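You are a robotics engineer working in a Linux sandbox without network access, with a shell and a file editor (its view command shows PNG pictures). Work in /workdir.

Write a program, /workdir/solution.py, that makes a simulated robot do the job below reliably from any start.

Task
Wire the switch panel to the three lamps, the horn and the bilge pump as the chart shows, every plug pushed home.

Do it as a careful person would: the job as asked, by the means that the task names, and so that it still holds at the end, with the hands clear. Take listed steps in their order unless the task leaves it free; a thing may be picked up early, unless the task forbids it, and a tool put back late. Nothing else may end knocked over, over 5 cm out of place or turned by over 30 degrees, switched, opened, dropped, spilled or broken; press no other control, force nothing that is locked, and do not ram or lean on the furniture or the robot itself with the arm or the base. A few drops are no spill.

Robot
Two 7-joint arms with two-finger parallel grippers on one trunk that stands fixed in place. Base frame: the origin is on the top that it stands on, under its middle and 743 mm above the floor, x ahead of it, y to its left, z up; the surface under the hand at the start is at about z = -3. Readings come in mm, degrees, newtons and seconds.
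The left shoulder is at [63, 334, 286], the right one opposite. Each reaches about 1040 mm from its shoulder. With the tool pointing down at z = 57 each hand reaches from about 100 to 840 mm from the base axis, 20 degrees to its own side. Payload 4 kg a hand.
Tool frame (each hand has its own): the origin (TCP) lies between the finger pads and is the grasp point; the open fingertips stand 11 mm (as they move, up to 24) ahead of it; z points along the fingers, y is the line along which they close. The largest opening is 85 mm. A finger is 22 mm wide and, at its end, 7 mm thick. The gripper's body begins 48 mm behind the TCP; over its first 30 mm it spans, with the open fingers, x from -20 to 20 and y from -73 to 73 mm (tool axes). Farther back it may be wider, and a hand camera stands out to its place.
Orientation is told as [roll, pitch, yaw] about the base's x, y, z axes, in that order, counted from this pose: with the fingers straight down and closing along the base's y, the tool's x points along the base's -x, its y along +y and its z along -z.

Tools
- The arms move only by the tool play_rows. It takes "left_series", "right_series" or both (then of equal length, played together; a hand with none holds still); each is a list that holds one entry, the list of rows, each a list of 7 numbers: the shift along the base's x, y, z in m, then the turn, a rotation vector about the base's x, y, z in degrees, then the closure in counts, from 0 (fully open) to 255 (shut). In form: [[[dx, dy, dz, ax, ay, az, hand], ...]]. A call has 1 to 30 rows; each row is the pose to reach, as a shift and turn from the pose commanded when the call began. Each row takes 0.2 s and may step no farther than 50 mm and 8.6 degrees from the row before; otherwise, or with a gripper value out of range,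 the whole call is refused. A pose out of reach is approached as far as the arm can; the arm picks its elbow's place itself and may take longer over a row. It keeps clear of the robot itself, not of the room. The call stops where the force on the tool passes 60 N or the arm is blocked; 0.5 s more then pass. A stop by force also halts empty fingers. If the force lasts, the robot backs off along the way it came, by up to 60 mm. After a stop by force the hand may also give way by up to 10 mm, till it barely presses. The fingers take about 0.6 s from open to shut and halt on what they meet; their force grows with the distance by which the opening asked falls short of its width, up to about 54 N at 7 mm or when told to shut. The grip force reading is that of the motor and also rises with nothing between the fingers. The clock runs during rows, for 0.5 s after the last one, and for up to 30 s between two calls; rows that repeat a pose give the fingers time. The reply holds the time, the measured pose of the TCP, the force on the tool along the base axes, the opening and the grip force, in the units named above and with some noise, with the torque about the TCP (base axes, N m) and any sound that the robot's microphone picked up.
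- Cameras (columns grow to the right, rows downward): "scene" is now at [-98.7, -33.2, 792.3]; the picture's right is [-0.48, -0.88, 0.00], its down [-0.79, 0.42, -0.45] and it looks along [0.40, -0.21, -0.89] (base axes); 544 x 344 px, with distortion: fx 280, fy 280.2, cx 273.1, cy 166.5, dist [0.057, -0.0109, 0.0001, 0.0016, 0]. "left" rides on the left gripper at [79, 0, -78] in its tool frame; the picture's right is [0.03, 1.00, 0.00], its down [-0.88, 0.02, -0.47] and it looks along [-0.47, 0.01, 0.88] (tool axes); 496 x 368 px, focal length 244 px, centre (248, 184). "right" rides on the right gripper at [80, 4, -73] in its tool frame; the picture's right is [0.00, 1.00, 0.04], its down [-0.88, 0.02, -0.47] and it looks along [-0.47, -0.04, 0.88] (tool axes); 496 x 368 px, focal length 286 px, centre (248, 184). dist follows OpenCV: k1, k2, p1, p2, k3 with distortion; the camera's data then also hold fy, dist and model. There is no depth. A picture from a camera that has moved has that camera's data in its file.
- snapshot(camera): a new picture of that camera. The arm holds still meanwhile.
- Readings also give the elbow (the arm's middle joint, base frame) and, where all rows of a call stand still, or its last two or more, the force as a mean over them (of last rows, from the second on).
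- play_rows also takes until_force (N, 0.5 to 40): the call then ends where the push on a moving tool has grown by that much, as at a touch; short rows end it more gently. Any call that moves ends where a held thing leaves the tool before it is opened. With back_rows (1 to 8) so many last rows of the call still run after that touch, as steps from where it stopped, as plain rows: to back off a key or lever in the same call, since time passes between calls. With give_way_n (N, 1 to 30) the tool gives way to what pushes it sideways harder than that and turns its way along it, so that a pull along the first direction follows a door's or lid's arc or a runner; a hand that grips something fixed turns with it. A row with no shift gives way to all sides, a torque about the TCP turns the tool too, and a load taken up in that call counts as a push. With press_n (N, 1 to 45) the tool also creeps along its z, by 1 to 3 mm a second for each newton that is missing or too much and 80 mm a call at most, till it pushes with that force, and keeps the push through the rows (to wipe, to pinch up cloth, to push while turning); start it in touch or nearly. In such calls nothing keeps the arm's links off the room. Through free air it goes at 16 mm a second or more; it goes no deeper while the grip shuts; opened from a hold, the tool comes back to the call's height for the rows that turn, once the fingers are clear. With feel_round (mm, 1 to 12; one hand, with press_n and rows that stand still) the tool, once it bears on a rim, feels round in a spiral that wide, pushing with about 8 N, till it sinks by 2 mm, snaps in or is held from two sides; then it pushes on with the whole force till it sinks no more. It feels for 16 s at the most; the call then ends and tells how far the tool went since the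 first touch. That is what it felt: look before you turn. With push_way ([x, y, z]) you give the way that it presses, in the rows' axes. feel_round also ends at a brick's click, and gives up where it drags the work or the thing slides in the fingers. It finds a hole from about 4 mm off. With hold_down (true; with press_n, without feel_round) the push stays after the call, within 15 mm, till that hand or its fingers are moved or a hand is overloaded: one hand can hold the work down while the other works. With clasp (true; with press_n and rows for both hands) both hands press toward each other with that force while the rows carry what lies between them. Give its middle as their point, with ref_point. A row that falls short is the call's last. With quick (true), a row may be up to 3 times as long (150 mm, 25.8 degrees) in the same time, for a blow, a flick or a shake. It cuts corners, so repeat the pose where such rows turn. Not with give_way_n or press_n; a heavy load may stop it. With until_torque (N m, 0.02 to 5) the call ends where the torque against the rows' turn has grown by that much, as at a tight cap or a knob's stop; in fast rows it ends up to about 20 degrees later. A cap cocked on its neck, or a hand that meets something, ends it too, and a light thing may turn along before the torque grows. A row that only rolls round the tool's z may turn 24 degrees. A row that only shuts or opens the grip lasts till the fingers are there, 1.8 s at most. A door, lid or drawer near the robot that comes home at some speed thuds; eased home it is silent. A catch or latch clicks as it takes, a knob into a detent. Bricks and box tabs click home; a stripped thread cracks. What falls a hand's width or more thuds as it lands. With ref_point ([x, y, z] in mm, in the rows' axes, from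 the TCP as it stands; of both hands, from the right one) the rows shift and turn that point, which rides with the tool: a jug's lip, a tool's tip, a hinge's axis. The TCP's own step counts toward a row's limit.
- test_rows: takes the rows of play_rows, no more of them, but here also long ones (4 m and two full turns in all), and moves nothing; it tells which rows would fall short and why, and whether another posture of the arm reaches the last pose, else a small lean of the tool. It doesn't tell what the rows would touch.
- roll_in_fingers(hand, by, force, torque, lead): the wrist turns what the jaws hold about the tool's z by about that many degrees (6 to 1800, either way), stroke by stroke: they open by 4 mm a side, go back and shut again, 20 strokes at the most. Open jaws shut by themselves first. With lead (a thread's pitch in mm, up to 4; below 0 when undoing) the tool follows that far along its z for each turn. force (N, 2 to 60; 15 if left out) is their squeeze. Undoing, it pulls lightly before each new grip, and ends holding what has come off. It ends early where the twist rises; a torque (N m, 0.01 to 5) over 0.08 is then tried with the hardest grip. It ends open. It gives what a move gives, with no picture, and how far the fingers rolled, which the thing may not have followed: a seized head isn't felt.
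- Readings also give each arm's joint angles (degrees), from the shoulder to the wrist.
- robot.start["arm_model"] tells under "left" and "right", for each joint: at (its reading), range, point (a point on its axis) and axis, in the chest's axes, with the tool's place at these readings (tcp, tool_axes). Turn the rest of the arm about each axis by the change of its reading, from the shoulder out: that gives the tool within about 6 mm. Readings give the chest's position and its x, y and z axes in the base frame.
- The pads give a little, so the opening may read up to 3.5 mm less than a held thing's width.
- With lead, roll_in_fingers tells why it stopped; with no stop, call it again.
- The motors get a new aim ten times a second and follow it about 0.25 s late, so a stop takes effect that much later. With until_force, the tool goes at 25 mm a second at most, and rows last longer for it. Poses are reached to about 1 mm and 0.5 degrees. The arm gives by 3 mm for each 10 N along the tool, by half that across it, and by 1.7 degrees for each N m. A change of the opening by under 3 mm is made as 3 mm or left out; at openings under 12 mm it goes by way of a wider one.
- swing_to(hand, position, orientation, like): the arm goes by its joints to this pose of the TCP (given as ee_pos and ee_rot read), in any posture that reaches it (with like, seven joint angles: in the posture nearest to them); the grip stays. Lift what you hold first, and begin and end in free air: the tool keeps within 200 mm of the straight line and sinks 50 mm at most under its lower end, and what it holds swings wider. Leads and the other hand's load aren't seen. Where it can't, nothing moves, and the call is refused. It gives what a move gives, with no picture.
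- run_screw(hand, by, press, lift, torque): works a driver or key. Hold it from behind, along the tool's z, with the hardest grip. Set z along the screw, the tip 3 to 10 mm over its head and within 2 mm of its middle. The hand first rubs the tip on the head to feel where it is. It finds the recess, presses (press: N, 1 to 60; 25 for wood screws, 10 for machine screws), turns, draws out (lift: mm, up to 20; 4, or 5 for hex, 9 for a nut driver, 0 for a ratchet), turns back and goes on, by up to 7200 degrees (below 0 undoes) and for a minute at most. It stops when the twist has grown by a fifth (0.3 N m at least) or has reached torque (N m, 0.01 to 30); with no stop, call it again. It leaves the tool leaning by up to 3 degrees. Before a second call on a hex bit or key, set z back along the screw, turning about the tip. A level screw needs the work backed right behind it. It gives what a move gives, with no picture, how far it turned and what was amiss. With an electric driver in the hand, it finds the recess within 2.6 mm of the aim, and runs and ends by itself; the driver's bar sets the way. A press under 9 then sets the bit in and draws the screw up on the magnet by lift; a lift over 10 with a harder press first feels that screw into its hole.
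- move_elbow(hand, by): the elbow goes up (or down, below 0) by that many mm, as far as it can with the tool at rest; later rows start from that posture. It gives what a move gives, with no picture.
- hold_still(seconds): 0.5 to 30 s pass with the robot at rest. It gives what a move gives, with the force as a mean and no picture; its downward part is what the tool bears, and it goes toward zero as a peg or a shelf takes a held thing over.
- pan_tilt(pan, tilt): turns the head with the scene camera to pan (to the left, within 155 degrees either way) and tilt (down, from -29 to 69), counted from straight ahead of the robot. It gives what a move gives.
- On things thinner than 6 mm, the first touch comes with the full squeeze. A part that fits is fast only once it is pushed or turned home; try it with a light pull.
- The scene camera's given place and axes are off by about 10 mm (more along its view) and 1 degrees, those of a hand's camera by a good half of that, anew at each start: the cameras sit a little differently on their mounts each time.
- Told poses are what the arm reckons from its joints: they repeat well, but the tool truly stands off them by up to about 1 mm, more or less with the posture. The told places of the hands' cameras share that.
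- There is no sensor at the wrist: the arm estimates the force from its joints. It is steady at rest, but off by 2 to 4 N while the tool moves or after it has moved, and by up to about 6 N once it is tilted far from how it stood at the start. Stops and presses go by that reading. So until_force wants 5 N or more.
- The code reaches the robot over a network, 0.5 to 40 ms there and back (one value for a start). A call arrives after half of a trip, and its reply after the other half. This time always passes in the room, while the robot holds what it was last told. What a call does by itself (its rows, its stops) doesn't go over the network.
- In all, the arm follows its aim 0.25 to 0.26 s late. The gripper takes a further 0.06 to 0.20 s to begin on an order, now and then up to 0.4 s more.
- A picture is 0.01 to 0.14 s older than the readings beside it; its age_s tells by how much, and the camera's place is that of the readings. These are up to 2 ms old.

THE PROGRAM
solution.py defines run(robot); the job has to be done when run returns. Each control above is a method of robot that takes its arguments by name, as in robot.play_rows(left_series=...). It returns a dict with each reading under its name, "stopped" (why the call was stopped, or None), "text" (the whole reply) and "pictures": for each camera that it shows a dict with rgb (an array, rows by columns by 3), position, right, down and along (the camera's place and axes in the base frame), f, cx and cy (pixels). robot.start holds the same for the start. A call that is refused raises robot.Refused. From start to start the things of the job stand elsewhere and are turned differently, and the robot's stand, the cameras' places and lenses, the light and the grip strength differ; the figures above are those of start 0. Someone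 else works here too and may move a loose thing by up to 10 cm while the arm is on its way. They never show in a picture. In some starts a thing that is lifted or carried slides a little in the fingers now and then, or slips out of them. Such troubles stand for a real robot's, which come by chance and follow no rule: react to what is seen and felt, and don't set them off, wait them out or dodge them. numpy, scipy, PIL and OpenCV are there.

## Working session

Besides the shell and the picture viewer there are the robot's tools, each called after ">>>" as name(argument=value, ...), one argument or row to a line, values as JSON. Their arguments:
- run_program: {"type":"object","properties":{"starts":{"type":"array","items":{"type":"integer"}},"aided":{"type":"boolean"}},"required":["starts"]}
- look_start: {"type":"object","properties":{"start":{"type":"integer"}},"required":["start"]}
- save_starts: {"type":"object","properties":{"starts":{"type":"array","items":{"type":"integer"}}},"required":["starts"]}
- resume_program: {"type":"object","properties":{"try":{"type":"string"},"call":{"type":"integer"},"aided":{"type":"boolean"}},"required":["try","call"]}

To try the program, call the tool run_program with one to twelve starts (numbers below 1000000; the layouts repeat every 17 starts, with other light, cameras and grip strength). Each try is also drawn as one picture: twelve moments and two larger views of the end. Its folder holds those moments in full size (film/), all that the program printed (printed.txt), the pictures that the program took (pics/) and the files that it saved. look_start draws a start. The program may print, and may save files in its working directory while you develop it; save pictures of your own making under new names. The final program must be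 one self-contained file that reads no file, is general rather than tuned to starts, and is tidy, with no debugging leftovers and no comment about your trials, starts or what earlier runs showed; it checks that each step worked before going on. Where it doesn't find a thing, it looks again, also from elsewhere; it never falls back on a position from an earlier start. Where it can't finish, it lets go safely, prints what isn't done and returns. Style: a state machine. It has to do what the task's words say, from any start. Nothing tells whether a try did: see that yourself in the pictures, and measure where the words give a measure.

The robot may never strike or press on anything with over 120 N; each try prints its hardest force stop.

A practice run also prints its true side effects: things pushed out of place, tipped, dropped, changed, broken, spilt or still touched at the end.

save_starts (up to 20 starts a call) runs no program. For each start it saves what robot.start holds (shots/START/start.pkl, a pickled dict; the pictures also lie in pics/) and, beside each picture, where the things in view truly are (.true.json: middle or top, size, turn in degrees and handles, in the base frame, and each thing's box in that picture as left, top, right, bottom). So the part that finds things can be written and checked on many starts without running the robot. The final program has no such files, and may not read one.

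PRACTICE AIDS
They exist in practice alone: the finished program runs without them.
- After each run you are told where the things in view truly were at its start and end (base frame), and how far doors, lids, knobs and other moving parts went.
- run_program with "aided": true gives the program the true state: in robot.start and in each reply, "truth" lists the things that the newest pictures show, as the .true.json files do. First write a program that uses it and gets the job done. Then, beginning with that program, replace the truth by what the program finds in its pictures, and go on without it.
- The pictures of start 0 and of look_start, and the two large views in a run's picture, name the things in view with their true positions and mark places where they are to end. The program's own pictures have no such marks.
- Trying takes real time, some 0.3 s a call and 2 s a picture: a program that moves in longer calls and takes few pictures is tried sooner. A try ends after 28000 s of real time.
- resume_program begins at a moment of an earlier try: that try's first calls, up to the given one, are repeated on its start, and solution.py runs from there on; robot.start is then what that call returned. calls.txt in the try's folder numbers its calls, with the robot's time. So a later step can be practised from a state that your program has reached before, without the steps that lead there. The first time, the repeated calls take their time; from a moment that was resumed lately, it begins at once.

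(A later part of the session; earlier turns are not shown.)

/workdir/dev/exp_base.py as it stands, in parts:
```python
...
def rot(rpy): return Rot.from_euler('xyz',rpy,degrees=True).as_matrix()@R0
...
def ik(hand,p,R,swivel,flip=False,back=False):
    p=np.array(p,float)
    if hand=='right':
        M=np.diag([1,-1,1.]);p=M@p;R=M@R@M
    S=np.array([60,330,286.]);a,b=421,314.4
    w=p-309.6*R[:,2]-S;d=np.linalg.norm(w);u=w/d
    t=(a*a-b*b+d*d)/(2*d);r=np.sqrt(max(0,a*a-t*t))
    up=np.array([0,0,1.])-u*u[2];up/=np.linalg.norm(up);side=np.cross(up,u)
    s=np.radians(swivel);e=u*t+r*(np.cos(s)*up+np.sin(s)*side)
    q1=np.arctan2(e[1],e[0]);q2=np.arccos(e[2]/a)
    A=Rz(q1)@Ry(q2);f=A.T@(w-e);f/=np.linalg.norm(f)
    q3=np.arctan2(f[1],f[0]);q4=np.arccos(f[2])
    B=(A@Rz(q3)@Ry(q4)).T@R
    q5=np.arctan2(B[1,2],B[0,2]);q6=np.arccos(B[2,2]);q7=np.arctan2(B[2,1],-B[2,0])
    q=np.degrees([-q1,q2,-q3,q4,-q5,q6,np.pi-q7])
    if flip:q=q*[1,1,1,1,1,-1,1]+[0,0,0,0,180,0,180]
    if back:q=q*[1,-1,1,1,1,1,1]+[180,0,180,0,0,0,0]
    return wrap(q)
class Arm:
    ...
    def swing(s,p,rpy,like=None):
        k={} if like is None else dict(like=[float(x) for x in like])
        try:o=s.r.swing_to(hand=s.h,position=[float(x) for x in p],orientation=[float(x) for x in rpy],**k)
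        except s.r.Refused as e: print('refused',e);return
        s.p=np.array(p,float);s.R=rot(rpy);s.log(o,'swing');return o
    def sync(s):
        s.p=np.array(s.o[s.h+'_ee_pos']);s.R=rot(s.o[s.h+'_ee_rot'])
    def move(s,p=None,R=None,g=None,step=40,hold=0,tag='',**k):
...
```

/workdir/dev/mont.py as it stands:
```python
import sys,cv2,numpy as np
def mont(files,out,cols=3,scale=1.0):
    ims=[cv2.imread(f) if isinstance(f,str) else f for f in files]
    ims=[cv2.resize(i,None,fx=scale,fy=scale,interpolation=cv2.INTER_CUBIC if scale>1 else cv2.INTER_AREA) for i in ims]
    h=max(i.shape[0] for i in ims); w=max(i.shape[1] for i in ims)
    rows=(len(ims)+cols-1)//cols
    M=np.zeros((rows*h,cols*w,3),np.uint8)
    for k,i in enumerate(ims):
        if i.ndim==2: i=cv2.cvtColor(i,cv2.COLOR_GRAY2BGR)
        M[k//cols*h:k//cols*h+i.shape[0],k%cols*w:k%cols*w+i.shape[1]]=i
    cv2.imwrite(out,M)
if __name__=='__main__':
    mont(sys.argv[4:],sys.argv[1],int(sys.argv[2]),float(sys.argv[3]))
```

```bash
cd /workdir; sed -e 's/ err .*\] F \[[^]]*\] 85.3//' runs/004_start0/printed.txt | cut -c1-230 | head -45; tail -3 runs/004_start0/calls.txt | cut -c1-200
```

```text
[  40.2   30.1    0.    53.6    0.    96.3 -139.8] [ 12.8  23.7 -42.7  80.6  16.   81.9 150.3]
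 t 2.5 [  -9   28   59   74  -24   91 -116]  
===== [  49.9   28.1    0.    80.1    0.    71.9 -130.1]
swing t 16.2 [  21   38  -52   79 -150  -78  -74]  
 t 18.5 [  36   54  -44   77 -141  -64  -85]  
-50 t 21.2 [  33   58  -54   76 -132  -68  -40]  
-100 t 23.1 [  30   63  -64   76 -124  -74    6]  
-150 t 25.1 [  28   67  -70   76 -118  -78   53]  
0 t 29.4 [  36   55  -44   76 -141  -64  -85]  
70 t 31.7 [  43   50  -28   77 -155  -59 -145]  
140 t 33.6 [  55   47   -6   77 -176  -56 -176]  {'left hand out of reach, approached as far as the arm can': 'row 7 (row 7: joint 5, 7 at its end (1 is at the shoulder); short by 2.0 mm and 10.0 degrees)'}
0 t 37.2 [  38   54  -41   76 -144  -63  -83]  

 t 39.8 [ -20   31  -47  128 -141  -36  -55]  
-50 t 41.8 [ -27   37  -60  128 -130  -44  -17]  
-100 t 43.7 [ -33   46  -72  128 -122  -53   24]  
-150 t 45.6 [ -35   54  -81  127 -116  -63   67]  
0 t 49.9 [ -20   31  -47  128 -141  -37  -55]  
70 t 52.2 [  -6   25  -27  128 -158  -31 -108]  
140 t 54.6 [   6   23  -11  129 -172  -29 -164]  
0 t 58.7 [ -22   33  -51  128 -138  -38  -58]  

 t 60.2 [  14   31  -47  129 -141  -36  -90]  
-50 t 62.1 [   6   37  -61  129 -130  -44  -51]  
-100 t 64.1 [   1   46  -73  128 -121  -53  -11]  
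-150 t 66.0 [  -1   55  -82  128 -115  -64   31]  
0 t 70.3 [  13   31  -48  129 -140  -37  -91]  
70 t 72.6 [  27   25  -28  129 -157  -30 -143]  
140 t 74.8 [  43   22   -7  130 -174  -29 -176]  {'left hand out of reach, approached as far as the arm can': 'row 8 (row 8: joint 5, 7 at its end (1 is at the shoulder); short by 2.0 mm and 10.0 degrees)'}
0 t 78.5 [  16   29  -44  129 -144  -34  -86]  

 t 80.4 [  22   36  -48   78 -153  -77  -71]  
===== [ 24.9  33.1  42.7  80.1 157.5 -75.4  68.5]
refused it found no way there; nothing moved
===== [  74.9   33.1  -42.7   80.1 -157.5  -75.4   31.3]
swing t 81.5 [  26   34  -42   79 -158  -75  -68]  
 t 83.0 [  40   52  -35   77 -149  -61  -80]  
-50 t 84.9 [  35   56  -46   77 -139  -65  -36]  
-100 t 86.9 [  32   60  -57   76 -130  -70    9]  
-150 t 88.9 [  30   64  -65   76 -123  -75   55]  
0 t 93.2 [  40   52  -35   77 -149  -61  -80]  
70 t 95.5 [  45   50  -25   77 -158  -59 -144]  
140 t 97.5 [  54   47   -6   77 -175  -56 -175]  {'left hand out of reach, approached as far as the arm can': 'row 7 (row 7: joint 5, 7 at its end (1 is at the shoulder); short by 2.0 mm and 10.0 degrees)'}
0 t 101.0 [  38   54  -41   76 -144  -63  -83]  

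51 140.3 s play_rows
52 144.0 s play_rows
53 146.0 s play_rows
```

```bash
cd /workdir; sed -i 's/q=np.degrees(\[-q1,q2,-q3,q4,-q5,q6,np.pi-q7\])/q=np.degrees([-q1,q2,q3,q4,q5,q6,np.pi+q7])/' dev/exp_base.py
cat dev/exp_base.py - > solution.py <<'E'
def tr(o,n='green plug'): print('   truth',[(t['centre'],t['yaw'],t['tilt']) for t in o['truth'] if t['name']==n])
def run(robot):
    L=Arm(robot,'left');R=Arm(robot,'right')
    R.move([400,-650,350])
    L.swing([380,-50,250],[0,0,0],ik('left',[380,-50,250],rot([0,0,0]),25,True))
    robot.snapshot(camera='scene')
    L.move([371,-19.3,70],rot([0,0,10]),g=160);robot.snapshot(camera='left')
    L.move([371,-19.3,30]);robot.snapshot(camera='left')
    o=L.move([371,-19.3,12],step=2,until_force=6);L.sync()
    L.move(hold=2)
    L.move(L.p+[0,0,4]);robot.snapshot(camera='left')
    o=L.move(g=255,hold=3);tr(o);print(o['left_grip_force']);robot.snapshot(camera='left')
    o=L.move(L.p+[-10,0,50]);tr(o);robot.snapshot(camera='left')
    o=L.move([370,-225,47],rot([0,0,0.5]));tr(o);robot.snapshot(camera='left');tr(robot.snapshot(camera='scene'))
    o=L.move([380,-225,47]);tr(o);robot.snapshot(camera='left')
    for d in ([0,.5,0],[0,.5,0],[0,-.5,0],[0,-.5,0],[0,0,.5],[0,0,.5],[0,0,-.5],[0,0,-.5]): L.move(L.p+d)
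    t=min((t for t in o['truth'] if t['name']=='green plug'),key=lambda t:-t['centre'][2])
    L.move(L.p+[0,-225.3-t['centre'][1],30-t['centre'][2]])
    for i in range(14):
        o=L.move(L.p+[1.5,0,0]);tr(o)
        if i%3==0:robot.snapshot(camera='left')
        if o['left_contact_force'][0]<-30:break
    robot.snapshot(camera='left')
    o=L.move(hold=10,press_n=30,push_way=[1,0,0],feel_round=4);print(o['text'].split('left_ee_pos')[0],o['text'].split('head pan')[1]);tr(o);robot.snapshot(camera='left');L.sync()
    L.move(hold=1)
    o=L.move(g=180,hold=3);tr(o);robot.snapshot(camera='left')
    o=L.move(L.p+[0,0,50]);tr(o);robot.snapshot(camera='left')
    o=L.move(L.p+[-60,100,150]);tr(o);robot.snapshot(camera='left');robot.snapshot(camera='scene')
E
```

```text
(no output)
```

>>> run_program(
  starts=[0],
  aided=true,
)

```text
start 0: the program ran to its end; ended at 54 s after 59 calls; force stops 0; side effects: none; picture: runs/005_start0/film.png
truly, at the start (base frame, mm): red lead middle [218.0, 86.0, 3.0]; red plug middle [300.0, 69.0, 5.0], turned -107.0 degrees; red plug middle [324.0, 80.0, 6.0], turned -110.0 degrees; yellow lead middle [231.0, 151.0, 2.0]; yellow plug middle [301.0, 213.0, 5.0], turned -70.0 degrees; yellow plug middle [326.0, 199.0, 5.0], turned -46.0 degrees; white lead middle [271.0, -248.0, 0.0]; white plug middle [338.0, -158.0, 5.0], turned -50.0 degrees; white plug middle [377.0, -232.0, 5.0], turned -67.0 degrees; brown lead middle [220.0, -387.0, 0.0]; brown plug middle [290.0, -361.0, 5.0], turned -97.0 degrees; brown plug middle [337.0, -364.0, 5.0], turned -70.0 degrees; green lead middle [271.0, -63.0, 0.0]; green plug middle [373.0, -19.0, 5.0], turned -80.0 degrees; green plug middle [372.0,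 -102.0, 5.0], turned -97.0 degrees; wiring chart middle [653.0, -85.0, 141.0], turned -88.0 degrees
truly, at the end (base frame, mm): red lead middle [218.0, 86.0, 3.0]; red plug middle [300.0, 69.0, 5.0], turned -107.0 degrees; red plug middle [324.0, 80.0, 6.0], turned -110.0 degrees; yellow lead middle [231.0, 151.0, 2.0]; yellow plug middle [301.0, 213.0, 5.0], turned -70.0 degrees; yellow plug middle [326.0, 199.0, 5.0], turned -46.0 degrees; white lead middle [271.0, -249.0, 0.0]; white plug middle [338.0, -159.0, 5.0], turned -47.0 degrees; white plug middle [377.0, -232.0, 5.0], turned -67.0 degrees; brown lead middle [220.0, -387.0, 0.0]; brown plug middle [290.0, -361.0, 5.0], turned -97.0 degrees; brown plug middle [337.0, -364.0, 5.0], turned -70.0 degrees; green lead middle [301.0, -185.0, 23.0]; green plug middle [398.0, -230.0, 34.0], turned -91.0 degrees; green plug middle [374.0, -115.0, 8.0], turned -48.0 degrees; wiring chart middle [653.0, -85.0, 141.0], turned -88.0 degrees
-34   55 -148  -69  -76]  
   truth [([389.0, -226.0, 30.0], -89.0, 89), ([369.0, -109.0, 5.0], -49.0, 90)]
 t 41.7 err [-1.7 -0.3 -0.5] at [387.7, -226.4, 49.4] [0.4, 0.8, 0.6] F [-14.4, 4.8, 3.1] 15.3 [  47   65  -34   54 -148  -70  -76]  
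   truth [([389.0, -226.0, 30.0], -89.0, 89), ([369.0, -109.0, 5.0], -49.0, 90)]
 t 42.4 err [-3.2 -0.3 -0.4] at [387.7, -226.4, 49.5] [0.4, 0.9, 0.5] F [-16.6, 4.6, 4.2] 15.3 [  47   65  -34   54 -148  -70  -76]  
   truth [([389.0, -226.0, 30.0], -89.0, 89), ([369.0, -109.0, 5.0], -49.0, 90)]
 t 43.2 err [-1.5  0.   0. ] at [387.7, -226.4, 49.5] [0.5, 1.0, 0.5] F [-17.6, 5.6, 4.7] 15.3 [  47   65  -34   54 -148  -70  -76]  
   truth [([389.0, -226.0, 30.0], -89.0, 89), ([369.0, -109.0, 5.0], -49.0, 90)]
 t 49.1 err [ 7.3 -3.2  4.3] at [396.5, -229.6, 53.8] [-0.8, 1.3, -0.6] F [-1.3, 0.7, -1.4] 15.3 [  46   65  -35   53 -148  -70  -74] stopped in row 11 (left hand): it sank and bears again, or is held from two sides; the commanded pose is now the measured one {'left_mean force': [-10.83, 1.98, -0.08], 'right_mean force': [1.52, 0.93, 0.45], 'the left tool went since the first touch': [8.8, -3.1, 4.4], 'heard': 'snap', 'stopped in row 11 (left hand)': 'it sank and bears again, or is held from two sides; the commanded pose is now the measured one'}
clock: 49.1
 , tilt: [-28.4, 63.2]
heard: snap
stopped in row 11 (left hand): it sank and bears again, or is held from two sides; the commanded pose is now the measured one
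   truth [([398.0, -230.0, 34.0], -90.0, 89), ([374.0, -115.0, 8.0], -47.0, 90)]
 t 50.0 err [0. 0. 0.] at [396.5, -229.6, 53.8] [-0.8, 1.3, -0.6] F [-0.3, 0.9, -1.8] 15.3 [  46   65  -35   53 -148  -70  -74]  {'left_mean force': [-0.7, 0.81, -1.72], 'right_mean force': [1.08, 1.3, 1.11]}
 t 51.6 err [ 0.   0.  -0.1] at [396.5, -229.6, 53.7] [-0.8, 1.3, -0.6] F [0.1, 0.8, -2.0] 24.8 [  46   65  -35   53 -148  -70  -74]  {'left_mean force': [0.02, 0.81, -1.95], 'right_mean force': [1.08, 1.29, 1.12]}
   truth [([398.0, -230.0, 34.0], -91.0, 89), ([374.0, -115.0, 8.0], -48.0, 90)]
 t 52.5 err [-0.3 -0.1  0.5] at [396.2, -229.7, 104.3] [-0.8, 1.3, -0.6] F [0.6, -0.7, -1.6] 24.8 [  46   62  -36   50 -149  -76  -73]  
   truth [([398.0, -230.0, 34.0], -91.0, 89), ([374.0, -115.0, 8.0], -48.0, 90)]
 t 54.0 err [ 0.2  0.6 -0.2] at [336.7, -129.0, 253.6] [-0.9, 1.2, -0.6] F [1.2, 0.3, -0.5] 24.8 [  36   40  -43   70 -155  -80  -76]  
   truth [([398.0, -230.0, 34.0], -91.0, 89), ([374.0, -115.0, 8.0], -48.0, 90)]
```

```bash
cd /workdir; d=$(ls -d runs/*|tail -1); sed -E 's/ \[( *-?[0-9]+){7}\]//' $d/printed.txt | cut -c1-400; python3 dev/mont.py view/a.png 4 1 $(ls $d/pics/*.png | tail -n +4)
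```

```text
 t 2.5 err [0.4 0.8 0.2] at [400.4, -649.2, 350.2] [0.0, 0.0, 0.1] F [1.4, 1.0, 0.5] 85.3  
swing t 13.6 err [-0.3  0.3  0.1] at [379.7, -49.7, 250.1] [0.3, 0.0, 0.0] F [0.8, 0.0, 0.1] 85.3  
 t 15.2 err [ 0.  -0.1  0. ] at [371.0, -19.4, 70.0] [0.1, 0.0, 9.8] F [0.1, 2.6, -1.0] 31.2  
 t 15.9 err [-0.4  0.4 -0.3] at [370.6, -18.9, 29.7] [0.2, 0.0, 9.7] F [1.1, 1.3, -1.1] 31.2  
 t 17.8 err [0.2 0.  8.7] at [371.2, -19.3, 20.7] [0.1, 0.0, 9.7] F [0.5, -0.2, 0.2] 31.2 stopped in row 7 (left hand): the force on the tool changed by as much as was asked; the commanded pose now lies on the row's line, as far along as the tool got {'stopped in row 7 (left hand)': "the force on the tool changed by as much as was asked; the commanded pose now lies on the row's line, as far along 
 t 18.9 err [0.  0.1 0. ] at [371.2, -19.2, 20.7] [0.1, 0.0, 9.7] F [0.5, 0.0, -0.1] 31.2  {'left_mean force': [0.47, -0.06, -0.02], 'right_mean force': [1.39, 0.92, 0.39]}
 t 19.7 err [ 0.1  0.  -0.1] at [371.3, -19.3, 24.6] [0.1, 0.0, 9.7] F [-0.4, 0.5, -1.6] 31.2  
 t 21.4 err [ 0.1  0.  -0.3] at [371.3, -19.3, 24.4] [0.1, 0.0, 10.1] F [-0.5, 0.3, -1.1] 15.3  {'left_mean force': [-0.48, 0.39, -1.25], 'right_mean force': [1.4, 0.91, 0.37]}
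   truth [([373.0, -19.0, 5.0], -80.0, 90), ([372.0, -102.0, 5.0], -97.0, 90)]
53.6
 t 22.4 err [-0.5  0.7 -0.2] at [360.7, -18.6, 74.5] [0.1, 0.0, 10.1] F [1.0, 0.4, -2.0] 15.3  
   truth [([362.0, -18.0, 55.0], -80.0, 90), ([372.0, -103.0, 5.0], -96.0, 90)]
 t 24.9 err [ 0.   0.2 -0.4] at [370.0, -224.8, 46.6] [0.1, -0.1, 0.9] F [-1.2, 0.9, -1.6] 15.3  
   truth [([372.0, -224.0, 27.0], -89.0, 90), ([369.0, -108.0, 5.0], -54.0, 90)]
   truth [([372.0, -224.0, 27.0], -89.0, 90), ([369.0, -108.0, 5.0], -54.0, 90)]
 t 26.4 err [ 0.1 -0.1 -0.3] at [380.1, -225.1, 46.7] [0.1, -0.1, 0.8] F [-0.3, 1.4, -0.7] 15.3  
   truth [([382.0, -225.0, 27.0], -89.0, 90), ([369.0, -109.0, 5.0], -50.0, 90)]
 t 27.1 err [ 0.2 -0.5 -0.3] at [380.2, -225.0, 46.7] [0.1, -0.1, 0.9] F [-0.2, 1.4, -0.7] 15.3  
 t 27.9 err [ 0.   0.5 -0.2] at [380.0, -223.5, 46.8] [0.1, -0.1, 0.9] F [0.9, 1.5, -0.4] 15.3  
 t 28.6 err [-0.5  0.  -0.3] at [379.5, -224.5, 46.7] [0.1, -0.1, 0.9] F [1.1, 2.1, -0.2] 15.3  
 t 29.3 err [ 0.6  0.  -0.3] at [380.6, -225.0, 46.7] [0.1, -0.1, 0.9] F [0.8, 2.1, -0.5] 15.3  
 t 30.0 err [0.2 0.2 0.1] at [380.2, -224.8, 47.6] [0.1, -0.1, 0.9] F [0.2, 2.5, -0.8] 15.3  
 t 30.8 err [ 0.2  0.2 -0.4] at [380.2, -224.8, 47.6] [0.1, -0.1, 0.9] F [0.3, 2.5, -0.8] 15.3  
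 t 31.5 err [0.2 0.2 0. ] at [380.2, -224.8, 47.5] [0.1, -0.1, 0.9] F [0.2, 2.5, -0.8] 15.3  
 t 32.2 err [0.2 0.2 0.6] at [380.2, -224.8, 47.6] [0.1, -0.1, 0.9] F [0.3, 2.5, -0.8] 15.3  
 t 32.9 err [-0.3 -0.7 -0.4] at [379.7, -226.0, 49.6] [0.1, -0.1, 0.8] F [-0.1, 2.5, -1.7] 15.3  
 t 33.7 err [ 0.2  0.2 -0.1] at [381.7, -225.1, 49.9] [0.1, -0.1, 0.9] F [-0.7, 3.1, -1.3] 15.3  
   truth [([383.0, -225.0, 30.0], -89.0, 90), ([369.0, -109.0, 5.0], -50.0, 90)]
 t 34.4 err [-0.5 -0.3 -0.3] at [382.5, -225.6, 49.7] [0.1, -0.1, 0.9] F [-0.3, 2.5, -1.3] 15.3  
   truth [([384.0, -226.0, 30.0], -89.0, 90), ([369.0, -109.0, 5.0], -50.0, 90)]
 t 35.1 err [-0.3  0.  -0.3] at [384.2, -225.3, 49.7] [0.1, -0.1, 0.9] F [-0.8, 2.3, -0.5] 15.3  
   truth [([386.0, -225.0, 30.0], -89.0, 90), ([369.0, -109.0, 5.0], -50.0, 90)]
 t 35.8 err [ 0.4  0.5 -0.2] at [386.4, -224.8, 49.8] [0.1, -0.1, 0.9] F [-1.0, 1.6, 0.0] 15.3  
   truth [([388.0, -225.0, 30.0], -89.0, 90), ([369.0, -109.0, 5.0], -50.0, 90)]
 t 36.6 err [-0.4 -0.1 -0.3] at [387.1, -225.4, 49.7] [0.1, -0.1, 0.9] F [-1.0, 1.3, -0.2] 15.3  
   truth [([389.0, -225.0, 30.0], -89.0, 90), ([369.0, -109.0, 5.0], -49.0, 90)]
 t 37.3 err [-1.3 -0.4 -0.1] at [387.7, -225.7, 49.9] [0.1, 0.0, 0.8] F [-3.1, 0.6, -0.5] 15.3  
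   truth [([389.0, -226.0, 30.0], -89.0, 90), ([369.0, -109.0, 5.0], -49.0, 90)]
 t 38.0 err [-2.8 -0.4 -0.1] at [387.7, -225.7, 49.9] [0.1, 0.1, 0.7] F [-4.9, 0.5, -0.2] 15.3  
   truth [([389.0, -226.0, 30.0], -89.0, 90), ([369.0, -109.0, 5.0], -49.0, 90)]
 t 38.8 err [-4.2 -0.5  0. ] at [387.8, -225.8, 50.0] [0.3, 0.3, 0.8] F [-7.8, 3.1, 1.3] 15.3  
   truth [([389.0, -226.0, 30.0], -89.0, 90), ([369.0, -109.0, 5.0], -49.0, 90)]
 t 39.5 err [-1.5  0.   0. ] at [387.8, -225.8, 50.0] [0.3, 0.4, 0.7] F [-9.5, 3.5, 1.9] 15.3  
   truth [([389.0, -226.0, 30.0], -89.0, 90), ([369.0, -109.0, 5.0], -49.0, 90)]
 t 40.2 err [-2.9  0.   0. ] at [387.9, -225.8, 50.0] [0.3, 0.5, 0.7] F [-11.0, 3.4, 2.1] 15.3  
   truth [([389.0, -226.0, 30.0], -89.0, 89), ([369.0, -109.0, 5.0], -49.0, 90)]
 t 41.0 err [-4.4 -0.3 -0.1] at [387.9, -226.1, 49.9] [0.3, 0.6, 0.6] F [-12.4, 3.7, 2.7] 15.3  
   truth [([389.0, -226.0, 30.0], -89.0, 89), ([369.0, -109.0, 5.0], -49.0, 90)]
 t 41.7 err [-1.7 -0.3 -0.5] at [387.7, -226.4, 49.4] [0.4, 0.8, 0.6] F [-14.4, 4.8, 3.1] 15.3  
   truth [([389.0, -226.0, 30.0], -89.0, 89), ([369.0, -109.0, 5.0], -49.0, 90)]
 t 42.4 err [-3.2 -0.3 -0.4] at [387.7, -226.4, 49.5] [0.4, 0.9, 0.5] F [-16.6, 4.6, 4.2] 15.3  
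   truth [([389.0, -226.0, 30.0], -89.0, 89), ([369.0, -109.0, 5.0], -49.0, 90)]
 t 43.2 err [-1.5  0.   0. ] at [387.7, -226.4, 49.5] [0.5, 1.0, 0.5] F [-17.6, 5.6, 4.7] 15.3  
   truth [([389.0, -226.0, 30.0], -89.0, 89), ([369.0, -109.0, 5.0], -49.0, 90)]
 t 49.1 err [ 7.3 -3.2  4.3] at [396.5, -229.6, 53.8] [-0.8, 1.3, -0.6] F [-1.3, 0.7, -1.4] 15.3 stopped in row 11 (left hand): it sank and bears again, or is held from two sides; the commanded pose is now the measured one {'left_mean force': [-10.83, 1.98, -0.08], 'right_mean force': [1.52, 0.93, 0.45], 'the left tool went since the first touch': [8.8, -3.1, 4.4], 'heard': 'snap', 'stopped in row
clock: 49.1
 , tilt: [-28.4, 63.2]
heard: snap
stopped in row 11 (left hand): it sank and bears again, or is held from two sides; the commanded pose is now the measured one
   truth [([398.0, -230.0, 34.0], -90.0, 89), ([374.0, -115.0, 8.0], -47.0, 90)]
 t 50.0 err [0. 0. 0.] at [396.5, -229.6, 53.8] [-0.8, 1.3, -0.6] F [-0.3, 0.9, -1.8] 15.3  {'left_mean force': [-0.7, 0.81, -1.72], 'right_mean force': [1.08, 1.3, 1.11]}
 t 51.6 err [ 0.   0.  -0.1] at [396.5, -229.6, 53.7] [-0.8, 1.3, -0.6] F [0.1, 0.8, -2.0] 24.8  {'left_mean force': [0.02, 0.81, -1.95], 'right_mean force': [1.08, 1.29, 1.12]}
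   truth [([398.0, -230.0, 34.0], -91.0, 89), ([374.0, -115.0, 8.0], -48.0, 90)]
 t 52.5 err [-0.3 -0.1  0.5] at [396.2, -229.7, 104.3] [-0.8, 1.3, -0.6] F [0.6, -0.7, -1.6] 24.8  
   truth [([398.0, -230.0, 34.0], -91.0, 89), ([374.0, -115.0, 8.0], -48.0, 90)]
 t 54.0 err [ 0.2  0.6 -0.2] at [336.7, -129.0, 253.6] [-0.9, 1.2, -0.6] F [1.2, 0.3, -0.5] 24.8  
   truth [([398.0, -230.0, 34.0], -91.0, 89), ([374.0, -115.0, 8.0], -48.0, 90)]
```

View /workdir/view/a.png

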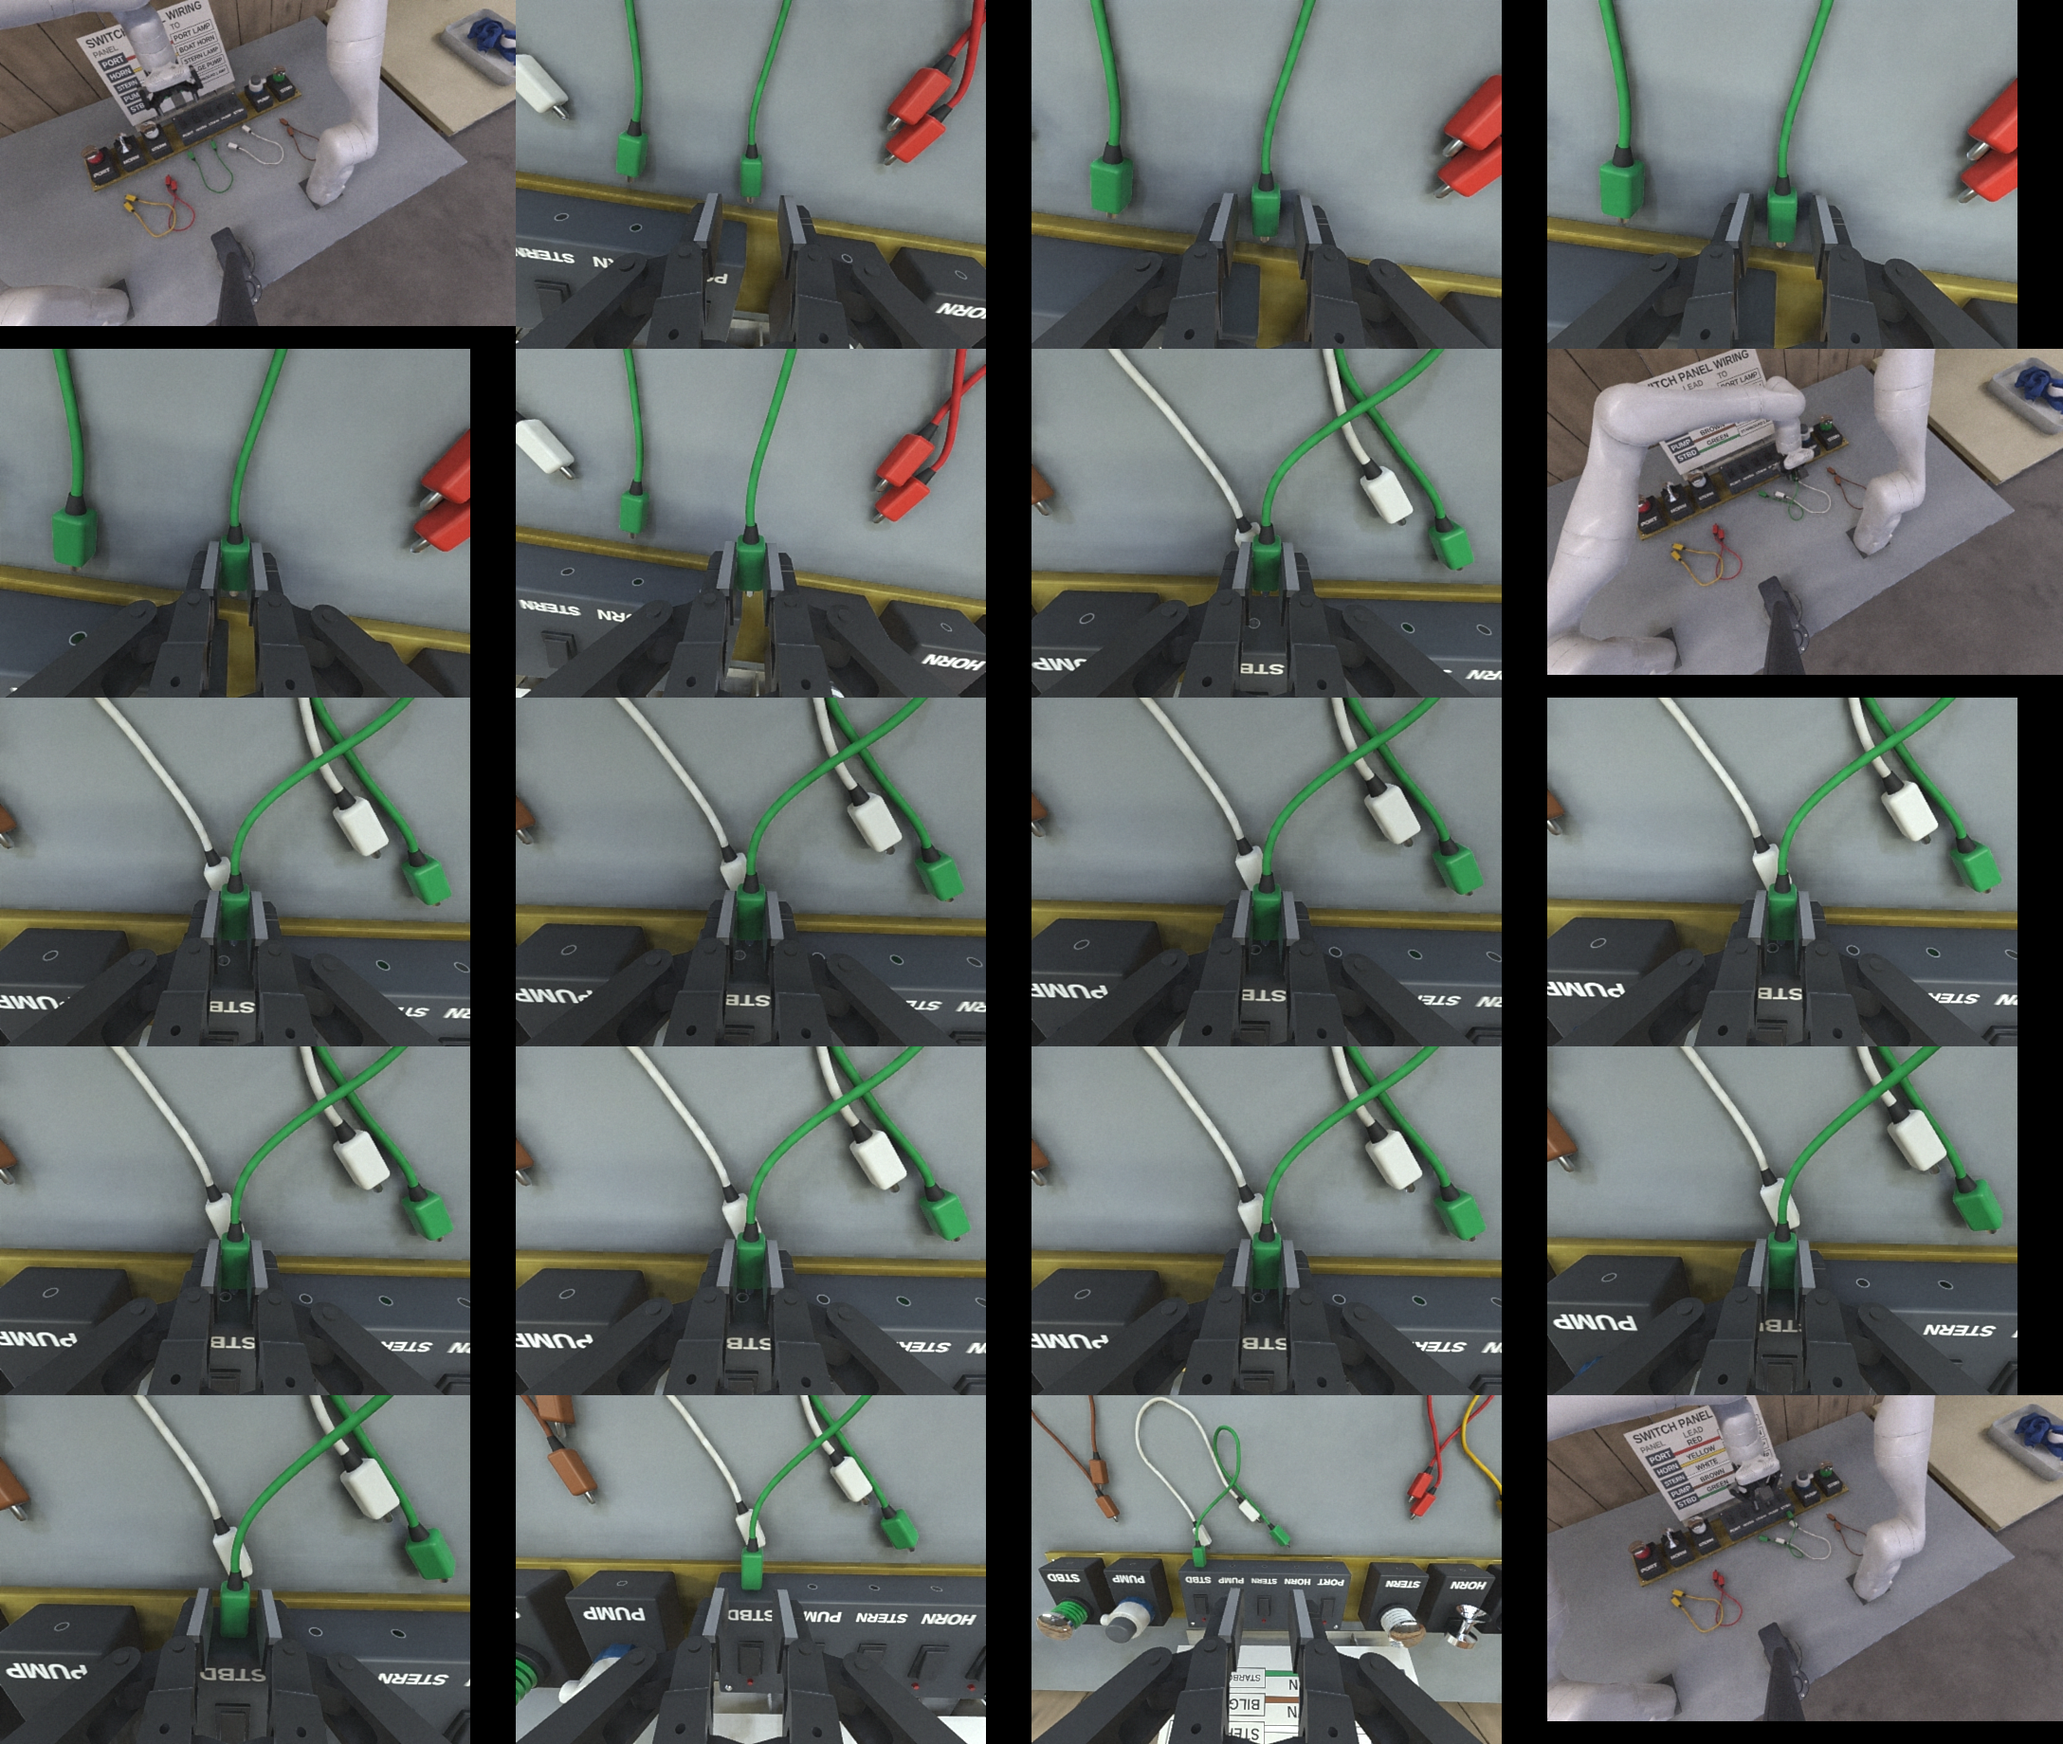

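```bash
cd /workdir
cat dev/exp_base.py - > solution.py <<'E'
def tr(o,n='green plug'): print('   truth',n,[(t['centre'],t['yaw'],t['tilt']) for t in o['truth'] if t['name']==n])
def pick(L,t,zt):
    c=np.array(t['centre']);h=t['yaw']+90;h=(h+270)%360-270
    L.move([c[0],c[1],zt+90],rot([0,0,h]),g=160);L.move([c[0],c[1],zt+27]);L.move(g=255,hold=3)
def run(robot):
    L=Arm(robot,'left');R=Arm(robot,'right');T=robot.start['truth']
    zt=[t for t in T if 'chart' in t['name']][0]['foot_top_z'][0]
    G=[t for t in T if t['name']=='green plug']
    S=lambda:robot.snapshot(camera='scene')
    if G[0]['centre'][0]<450:
        R.move([400,-650,350])
        L.swing([380,-50,250],[0,0,0],ik('left',[380,-50,250],rot([0,0,0]),25,True))
        pick(L,G[0],zt)
        L.move([330,-50,220],step=20);tr(S())
        L.move([330,-50,430],step=20);tr(S())
        for i in range(3):tr(L.move())
        L.move([330,-50,330],step=15);tr(S())
        L.move([240,-50,240],step=15);tr(S())
        L.move([210,-20,130],step=15);tr(S())
        L.move([375,-43.5,53.5],rot([0,0,0]),step=15);tr(S())
        L.move([392,-43.5,53.5],step=2,until_force=6);L.sync()
        o=L.move(hold=10,press_n=30,push_way=[1,0,0],feel_round=4);L.sync();tr(o)
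        p=L.p.copy()
        for i in range(12):
            o=robot.play_rows(left_series=[[[-.003,0,0,0,0,0,255]]]);print(o['left_ee_pos'],o['left_contact_force'],o.get('heard'),o['stopped'])
            if o['left_ee_pos'][0]<p[0]-8:break
        L.o=o;L.sync();tr(o)
        L.move([300,-50,350],step=30);tr(L.move(g=100,hold=6));tr(S())
    else:
        R.move([300,-300,420])
        L.swing([420,250,300],[0,0,-80],ik('left',[420,250,300],rot([0,0,-80]),25,True))
        S()
        pick(L,G[1],zt)
        L.move([430,30,120],step=15);S()
        L.move([300,50,150],step=15);S()
        L.move([170,50,150],step=15);S()
        L.move([200,60,300],step=15);S()
        L.move([280,60,430],step=15);S()
E
```

```text
(no output)
```

>>> run_program(
  starts=[0,14],
  aided=true,
)

```text
start 0: the program ran to its end; ended at 53 s after 31 calls; force stops 0; side effects: none; picture: runs/006_start0/film.png
truly, at the start (base frame, mm): red lead middle [218.0, 86.0, 3.0]; red plug middle [300.0, 69.0, 5.0], turned -107.0 degrees; red plug middle [324.0, 80.0, 6.0], turned -110.0 degrees; yellow lead middle [231.0, 151.0, 2.0]; yellow plug middle [301.0, 213.0, 5.0], turned -70.0 degrees; yellow plug middle [326.0, 199.0, 5.0], turned -46.0 degrees; white lead middle [271.0, -248.0, 0.0]; white plug middle [338.0, -158.0, 5.0], turned -50.0 degrees; white plug middle [377.0, -232.0, 5.0], turned -67.0 degrees; brown lead middle [220.0, -387.0, 0.0]; brown plug middle [290.0, -361.0, 5.0], turned -97.0 degrees; brown plug middle [337.0, -364.0, 5.0], turned -70.0 degrees; green lead middle [271.0, -63.0, 0.0]; green plug middle [373.0, -19.0, 5.0], turned -80.0 degrees; green plug middle [372.0, -102.0, 5.0], turned -97.0 degrees; wiring chart middle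 [653.0, -85.0, 141.0], turned -88.0 degrees
truly, at the end (base frame, mm): red lead middle [217.0, 85.0, 2.0]; red plug middle [300.0, 69.0, 5.0], turned -108.0 degrees; red plug middle [323.0, 81.0, 6.0], turned -109.0 degrees; yellow lead middle [231.0, 151.0, 2.0]; yellow plug middle [301.0, 213.0, 5.0], turned -70.0 degrees; yellow plug middle [326.0, 199.0, 5.0], turned -47.0 degrees; white lead middle [271.0, -248.0, 0.0]; white plug middle [338.0, -158.0, 5.0], turned -50.0 degrees; white plug middle [377.0, -232.0, 5.0], turned -67.0 degrees; brown lead middle [220.0, -387.0, 0.0]; brown plug middle [290.0, -361.0, 5.0], turned -97.0 degrees; brown plug middle [337.0, -364.0, 5.0], turned -70.0 degrees; green lead middle [202.0, 67.0, 7.0]; green plug middle [223.0, -29.0, 7.0], turned 175.0 degrees; green plug middle [198.0, -36.0, 5.0], turned -169.0 degrees; wiring chart middle [653.0, -85.0, 141.0], turned -88.0 degrees
2   74 -162  -86  -80]  
   truth green plug [([330.0, -50.0, 310.0], -79.0, 90), ([252.0, -83.0, 20.0], 126.0, 18)]
 t 29.9 err [-0.3  0.   0.3] at [239.7, -50.0, 240.3] [0.1, 0.0, 10.2] F [1.5, 0.5, -0.4] 15.3 [  35   25  -43   95 -162  -67  -92]  
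   truth green plug [([240.0, -50.0, 221.0], -80.0, 90), ([236.0, -87.0, 12.0], -180.0, 58)]
 t 32.0 err [-0.2  0.2 -0.2] at [209.8, -19.8, 129.8] [0.2, 0.1, 10.2] F [0.9, -0.3, 1.3] 15.3 [  39   29  -38  113 -155  -46 -102]  
   truth green plug [([209.0, -20.0, 110.0], -80.0, 90), ([230.0, -80.0, 8.0], -96.0, 89)]
 t 35.2 err [ 0.  -0.2 -0.3] at [375.0, -43.7, 53.2] [-0.2, -0.1, 0.1] F [0.0, 0.3, -0.2] 15.3 [  29   48  -35   96 -145  -47  -79]  
   truth green plug [([375.0, -44.0, 34.0], -90.0, 90), ([266.0, -109.0, 5.0], -134.0, 90)]
 t 37.5 err [-3.2 -0.2 -0.2] at [388.8, -43.7, 53.3] [-0.1, 0.2, -0.1] F [-5.3, 0.6, -1.6] 15.3 [  28   49  -35   94 -145  -49  -77]  
 t 43.1 err [8.7 1.4 0.6] at [397.5, -42.3, 53.9] [1.0, 3.4, 0.3] F [-0.5, 0.5, 0.0] 15.3 [  26   51  -37   89 -148  -54  -73] stopped in row 11 (left hand): it sank and bears again, or is held from two sides; the commanded pose is now the measured one {'left_mean force': [-10.14, 2.1, -0.01], 'right_mean force': [1.45, 0.91, 0.45], 'the left tool went since the first touch': [8.7, 1.2, 0.9], 'heard': 'snap', 'stopped in row 11 (left hand)': 'it sank and bears again, or is held from two sides; the commanded pose is now the measured one'}
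   truth green plug [([396.0, -42.0, 35.0], -90.0, 87), ([272.0, -124.0, 5.0], -145.0, 90)]
[397.4, -42.3, 53.8] [4.8, -0.9, -1.4] None None
[397.3, -42.3, 53.7] [8.4, -0.6, -2.4] None None
[397.0, -42.2, 53.5] [12.5, -2.2, -4.4] None None
[396.8, -42.4, 53.5] [16.3, -1.9, -4.9] None None
[394.5, -42.4, 53.8] [18.6, -4.4, -5.5] None None
[379.9, -42.1, 53.6] [-0.8, -0.8, -1.8] pop None
   truth green plug [([379.0, -42.0, 34.0], -90.0, 87), ([272.0, -125.0, 5.0], -147.0, 90)]
 t 50.4 err [-0.8 -0.5  0.7] at [299.2, -50.5, 350.7] [1.0, 3.2, 0.0] F [0.4, -0.3, -2.0] 15.3 [  28   27  -48   72 -163  -91  -73]  
 t 52.7 err [-0.8 -0.6  0.6] at [299.2, -50.6, 350.6] [1.0, 3.2, 0.0] F [0.3, -0.3, -1.5] 51.7 [  28   27  -48   72 -163  -91  -73]  {'left_mean force': [0.3, -0.25, -1.51], 'right_mean force': [1.67, 0.97, 0.24], 'heard': 'thud'}
   truth green plug [([223.0, -29.0, 7.0], 175.0, 81), ([198.0, -36.0, 5.0], -169.0, 90)]
   truth green plug [([223.0, -29.0, 7.0], 175.0, 81), ([198.0, -36.0, 5.0], -169.0, 90)]

start 14: the program ran to its end; ended at 31 s after 16 calls; force stops 0; side effects: wire green lead b is still touched; picture: runs/006_start14/film.png
truly, at the start (base frame, mm): red lead middle [513.0, 113.0, -1.0]; red plug middle [591.0, 59.0, 1.0], turned -142.0 degrees; red plug middle [566.0, 26.0, 3.0], turned -159.0 degrees; yellow lead middle [783.0, 232.0, -3.0]; yellow plug middle [743.0, 149.0, 1.0], turned 130.0 degrees; yellow plug middle [682.0, 168.0, 1.0], turned 132.0 degrees; white lead middle [296.0, 83.0, -2.0]; white plug middle [395.0, 34.0, 1.0], turned -130.0 degrees; white plug middle [346.0, -11.0, 1.0], turned -128.0 degrees; brown lead middle [211.0, 86.0, -3.0]; brown plug middle [259.0, -8.0, 1.0], turned -168.0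 degrees; brown plug middle [193.0, -23.0, 1.0], turned 180.0 degrees; green lead middle [457.0, 85.0, -2.0]; green plug middle [505.0, -9.0, 1.0], turned -152.0 degrees; green plug middle [430.0, -21.0, 1.0], turned 176.0 degrees; wiring chart middle [551.0, -272.0, 155.0], turned -174.0 degrees
truly, at the end (base frame, mm): red lead middle [357.0, 178.0, -2.0]; red plug middle [452.0, 115.0, 1.0], turned -136.0 degrees; red plug middle [391.0, 91.0, 2.0], turned -156.0 degrees; yellow lead middle [783.0, 232.0, -3.0]; yellow plug middle [743.0, 149.0, 1.0], turned 130.0 degrees; yellow plug middle [682.0, 168.0, 1.0], turned 132.0 degrees; white lead middle [296.0, 83.0, -2.0]; white plug middle [395.0, 33.0, 1.0], turned -131.0 degrees; white plug middle [346.0, -11.0, 1.0], turned -128.0 degrees; brown lead middle [211.0, 86.0, -3.0]; brown plug middle [259.0, -8.0, 1.0], turned -168.0 degrees; brown plug middle [193.0, -23.0, 1.0], turned 180.0 degrees; green lead middle [258.0, 149.0, 272.0]; green plug middle [245.0, 187.0, 92.0], turned 2.0 degrees; green plug middle [279.0, 60.0, 410.0], turned 176.0 degrees; wiring chart middle [551.0, -272.0, 155.0], turned -174.0 degrees
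 t 2.3 err [ 0.2 -0.1  0.3] at [300.2, -300.1, 420.3] [0.1, -0.1, 0.0] F [0.0, -1.3, -1.7] 85.3 [ -4 -10  -8  94  -2  95 176]  
swing t 13.8 err [-0.3 -0.3 -0.2] at [419.7, 249.7, 299.8] [0.1, -0.1, -80.0] F [1.6, -1.2, 0.4] 85.3 [ -39   22  -70   96 -159  -77   45]  
 t 16.3 err [ 0.5 -0.3  0. ] at [430.5, -21.3, 83.0] [0.0, 0.0, -94.0] F [0.8, -2.3, -0.3] 31.2 [  16   52  -50   90 -136  -60   16]  
 t 17.2 err [-0.6  0.  -0.8] at [429.4, -21.0, 19.2] [-0.2, 0.1, -94.0] F [-0.9, -0.8, 0.8] 31.2 [  18   58  -46   92 -131  -53   12]  
 t 19.0 err [ 0.4 -0.3  0.4] at [430.4, -21.3, 20.4] [-0.2, 0.1, -94.0] F [-0.5, -1.2, 0.5] 16.0 [  18   58  -46   92 -131  -53   12]  {'left_mean force': [-0.53, -1.12, 0.54], 'right_mean force': [0.65, -1.1, -1.86]}
 t 21.1 err [-0.7  0.2  0.5] at [429.3, 30.2, 120.5] [-0.2, 0.0, -94.0] F [0.4, -2.1, -1.3] 16.0 [   8   46  -54   95 -138  -61   20]  
 t 23.4 err [-0.2 -0.2  0.3] at [299.8, 49.8, 150.3] [-0.1, 0.0, -94.0] F [0.2, -1.4, -0.5] 16.0 [   8   34  -60  113 -144  -54    8]  
 t 25.8 err [-0.4  0.3  0.3] at [169.6, 50.3, 150.3] [-0.1, 0.0, -94.0] F [1.4, -0.8, 0.9] 16.0 [  20   26  -63  125 -149  -48   -9]  
 t 28.6 err [0.2 0.2 0.6] at [200.2, 60.2, 300.6] [-0.2, 0.0, -94.0] F [0.9, -1.2, -0.2] 16.0 [ -10   18  -90  106 -162  -75    9]  
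 t 31.3 err [-0.1  0.3  0.1] at [279.9, 60.3, 430.1] [-0.2, 0.0, -94.0] F [0.5, -1.6, -1.3] 16.0 [  -7   22  -87   77 -158 -101   19]
```

```bash
cd /workdir; ls runs; d=$(ls -d runs/*start0|tail -1);e=$(ls -d runs/*start14|tail -1); grep -v '^ t.*[0-9]\]  $' $d/printed.txt | sed -E 's/ \[( *-?[0-9]+){7}\]//'  | cut -c1-200; python3 - <<E
import sys,glob,cv2;sys.path.insert(0,'dev')
from mont import mont
a=[cv2.imread(f)[40:270,90:340] for f in sorted(glob.glob('$d/pics/*scene.png'))[1:]]
b=[cv2.imread(f)[70:300,110:360] for f in sorted(glob.glob('$e/pics/*scene.png'))[1:]]
mont(a+b,'view/a.png',5,1.55)
E
```

```text
003_start0
004_start0
005_start0
006_start0
006_start14
swing t 13.6 err [-0.3  0.3  0.1] at [379.7, -49.7, 250.1] [0.3, 0.0, 0.0] F [0.8, 0.0, 0.1] 85.3  
 t 18.0 err [-0.1  0.   0. ] at [372.9, -19.0, 24.0] [0.2, 0.1, 10.2] F [0.4, -0.5, -1.7] 15.3  {'left_mean force': [0.42, -0.35, -1.75], 'right_mean force': [1.38, 0.93, 0.39]}
   truth green plug [([330.0, -50.0, 201.0], -79.0, 90), ([373.0, -117.0, 9.0], 172.0, 71)]
   truth green plug [([330.0, -50.0, 410.0], -79.0, 90), ([330.0, -105.0, 102.0], 130.0, 23)]
 t 24.2 err [-0.6 -0.1 -0.2] at [329.4, -50.1, 429.8] [0.2, 0.1, 10.2] F [0.0, 0.5, -1.8] 15.3  {'left_mean force': [-0.05, 0.52, -1.79], 'right_mean force': [1.42, 0.87, 0.38]}
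   truth green plug [([329.0, -50.0, 410.0], -79.0, 90), ([295.0, -94.0, 91.0], 121.0, 14)]
 t 24.9 err [-0.5 -0.1 -0.2] at [329.5, -50.1, 429.8] [0.2, 0.1, 10.2] F [0.0, 0.6, -1.8] 15.3  {'left_mean force': [-0.06, 0.53, -1.79], 'right_mean force': [1.43, 0.86, 0.39]}
   truth green plug [([329.0, -50.0, 411.0], -79.0, 90), ([277.0, -87.0, 88.0], 117.0, 10)]
 t 25.6 err [-0.5 -0.1 -0.2] at [329.5, -50.1, 429.8] [0.2, 0.1, 10.2] F [-0.1, 0.5, -1.8] 15.3  {'left_mean force': [-0.06, 0.52, -1.8], 'right_mean force': [1.43, 0.87, 0.38]}
   truth green plug [([329.0, -50.0, 410.0], -79.0, 90), ([266.0, -83.0, 87.0], 114.0, 7)]
   truth green plug [([330.0, -50.0, 310.0], -79.0, 90), ([252.0, -83.0, 20.0], 126.0, 18)]
   truth green plug [([240.0, -50.0, 221.0], -80.0, 90), ([236.0, -87.0, 12.0], -180.0, 58)]
   truth green plug [([209.0, -20.0, 110.0], -80.0, 90), ([230.0, -80.0, 8.0], -96.0, 89)]
   truth green plug [([375.0, -44.0, 34.0], -90.0, 90), ([266.0, -109.0, 5.0], -134.0, 90)]
 t 43.1 err [8.7 1.4 0.6] at [397.5, -42.3, 53.9] [1.0, 3.4, 0.3] F [-0.5, 0.5, 0.0] 15.3 stopped in row 11 (left hand): it sank and bears again, or is held from two sides; the commanded pose is now t
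   truth green plug [([396.0, -42.0, 35.0], -90.0, 87), ([272.0, -124.0, 5.0], -145.0, 90)]
[397.4, -42.3, 53.8] [4.8, -0.9, -1.4] None None
[397.3, -42.3, 53.7] [8.4, -0.6, -2.4] None None
[397.0, -42.2, 53.5] [12.5, -2.2, -4.4] None None
[396.8, -42.4, 53.5] [16.3, -1.9, -4.9] None None
[394.5, -42.4, 53.8] [18.6, -4.4, -5.5] None None
[379.9, -42.1, 53.6] [-0.8, -0.8, -1.8] pop None
   truth green plug [([379.0, -42.0, 34.0], -90.0, 87), ([272.0, -125.0, 5.0], -147.0, 90)]
 t 52.7 err [-0.8 -0.6  0.6] at [299.2, -50.6, 350.6] [1.0, 3.2, 0.0] F [0.3, -0.3, -1.5] 51.7  {'left_mean force': [0.3, -0.25, -1.51], 'right_mean force': [1.67, 0.97, 0.24], 'heard': 'thud'}
   truth green plug [([223.0, -29.0, 7.0], 175.0, 81), ([198.0, -36.0, 5.0], -169.0, 90)]
   truth green plug [([223.0, -29.0, 7.0], 175.0, 81), ([198.0, -36.0, 5.0], -169.0, 90)]
```

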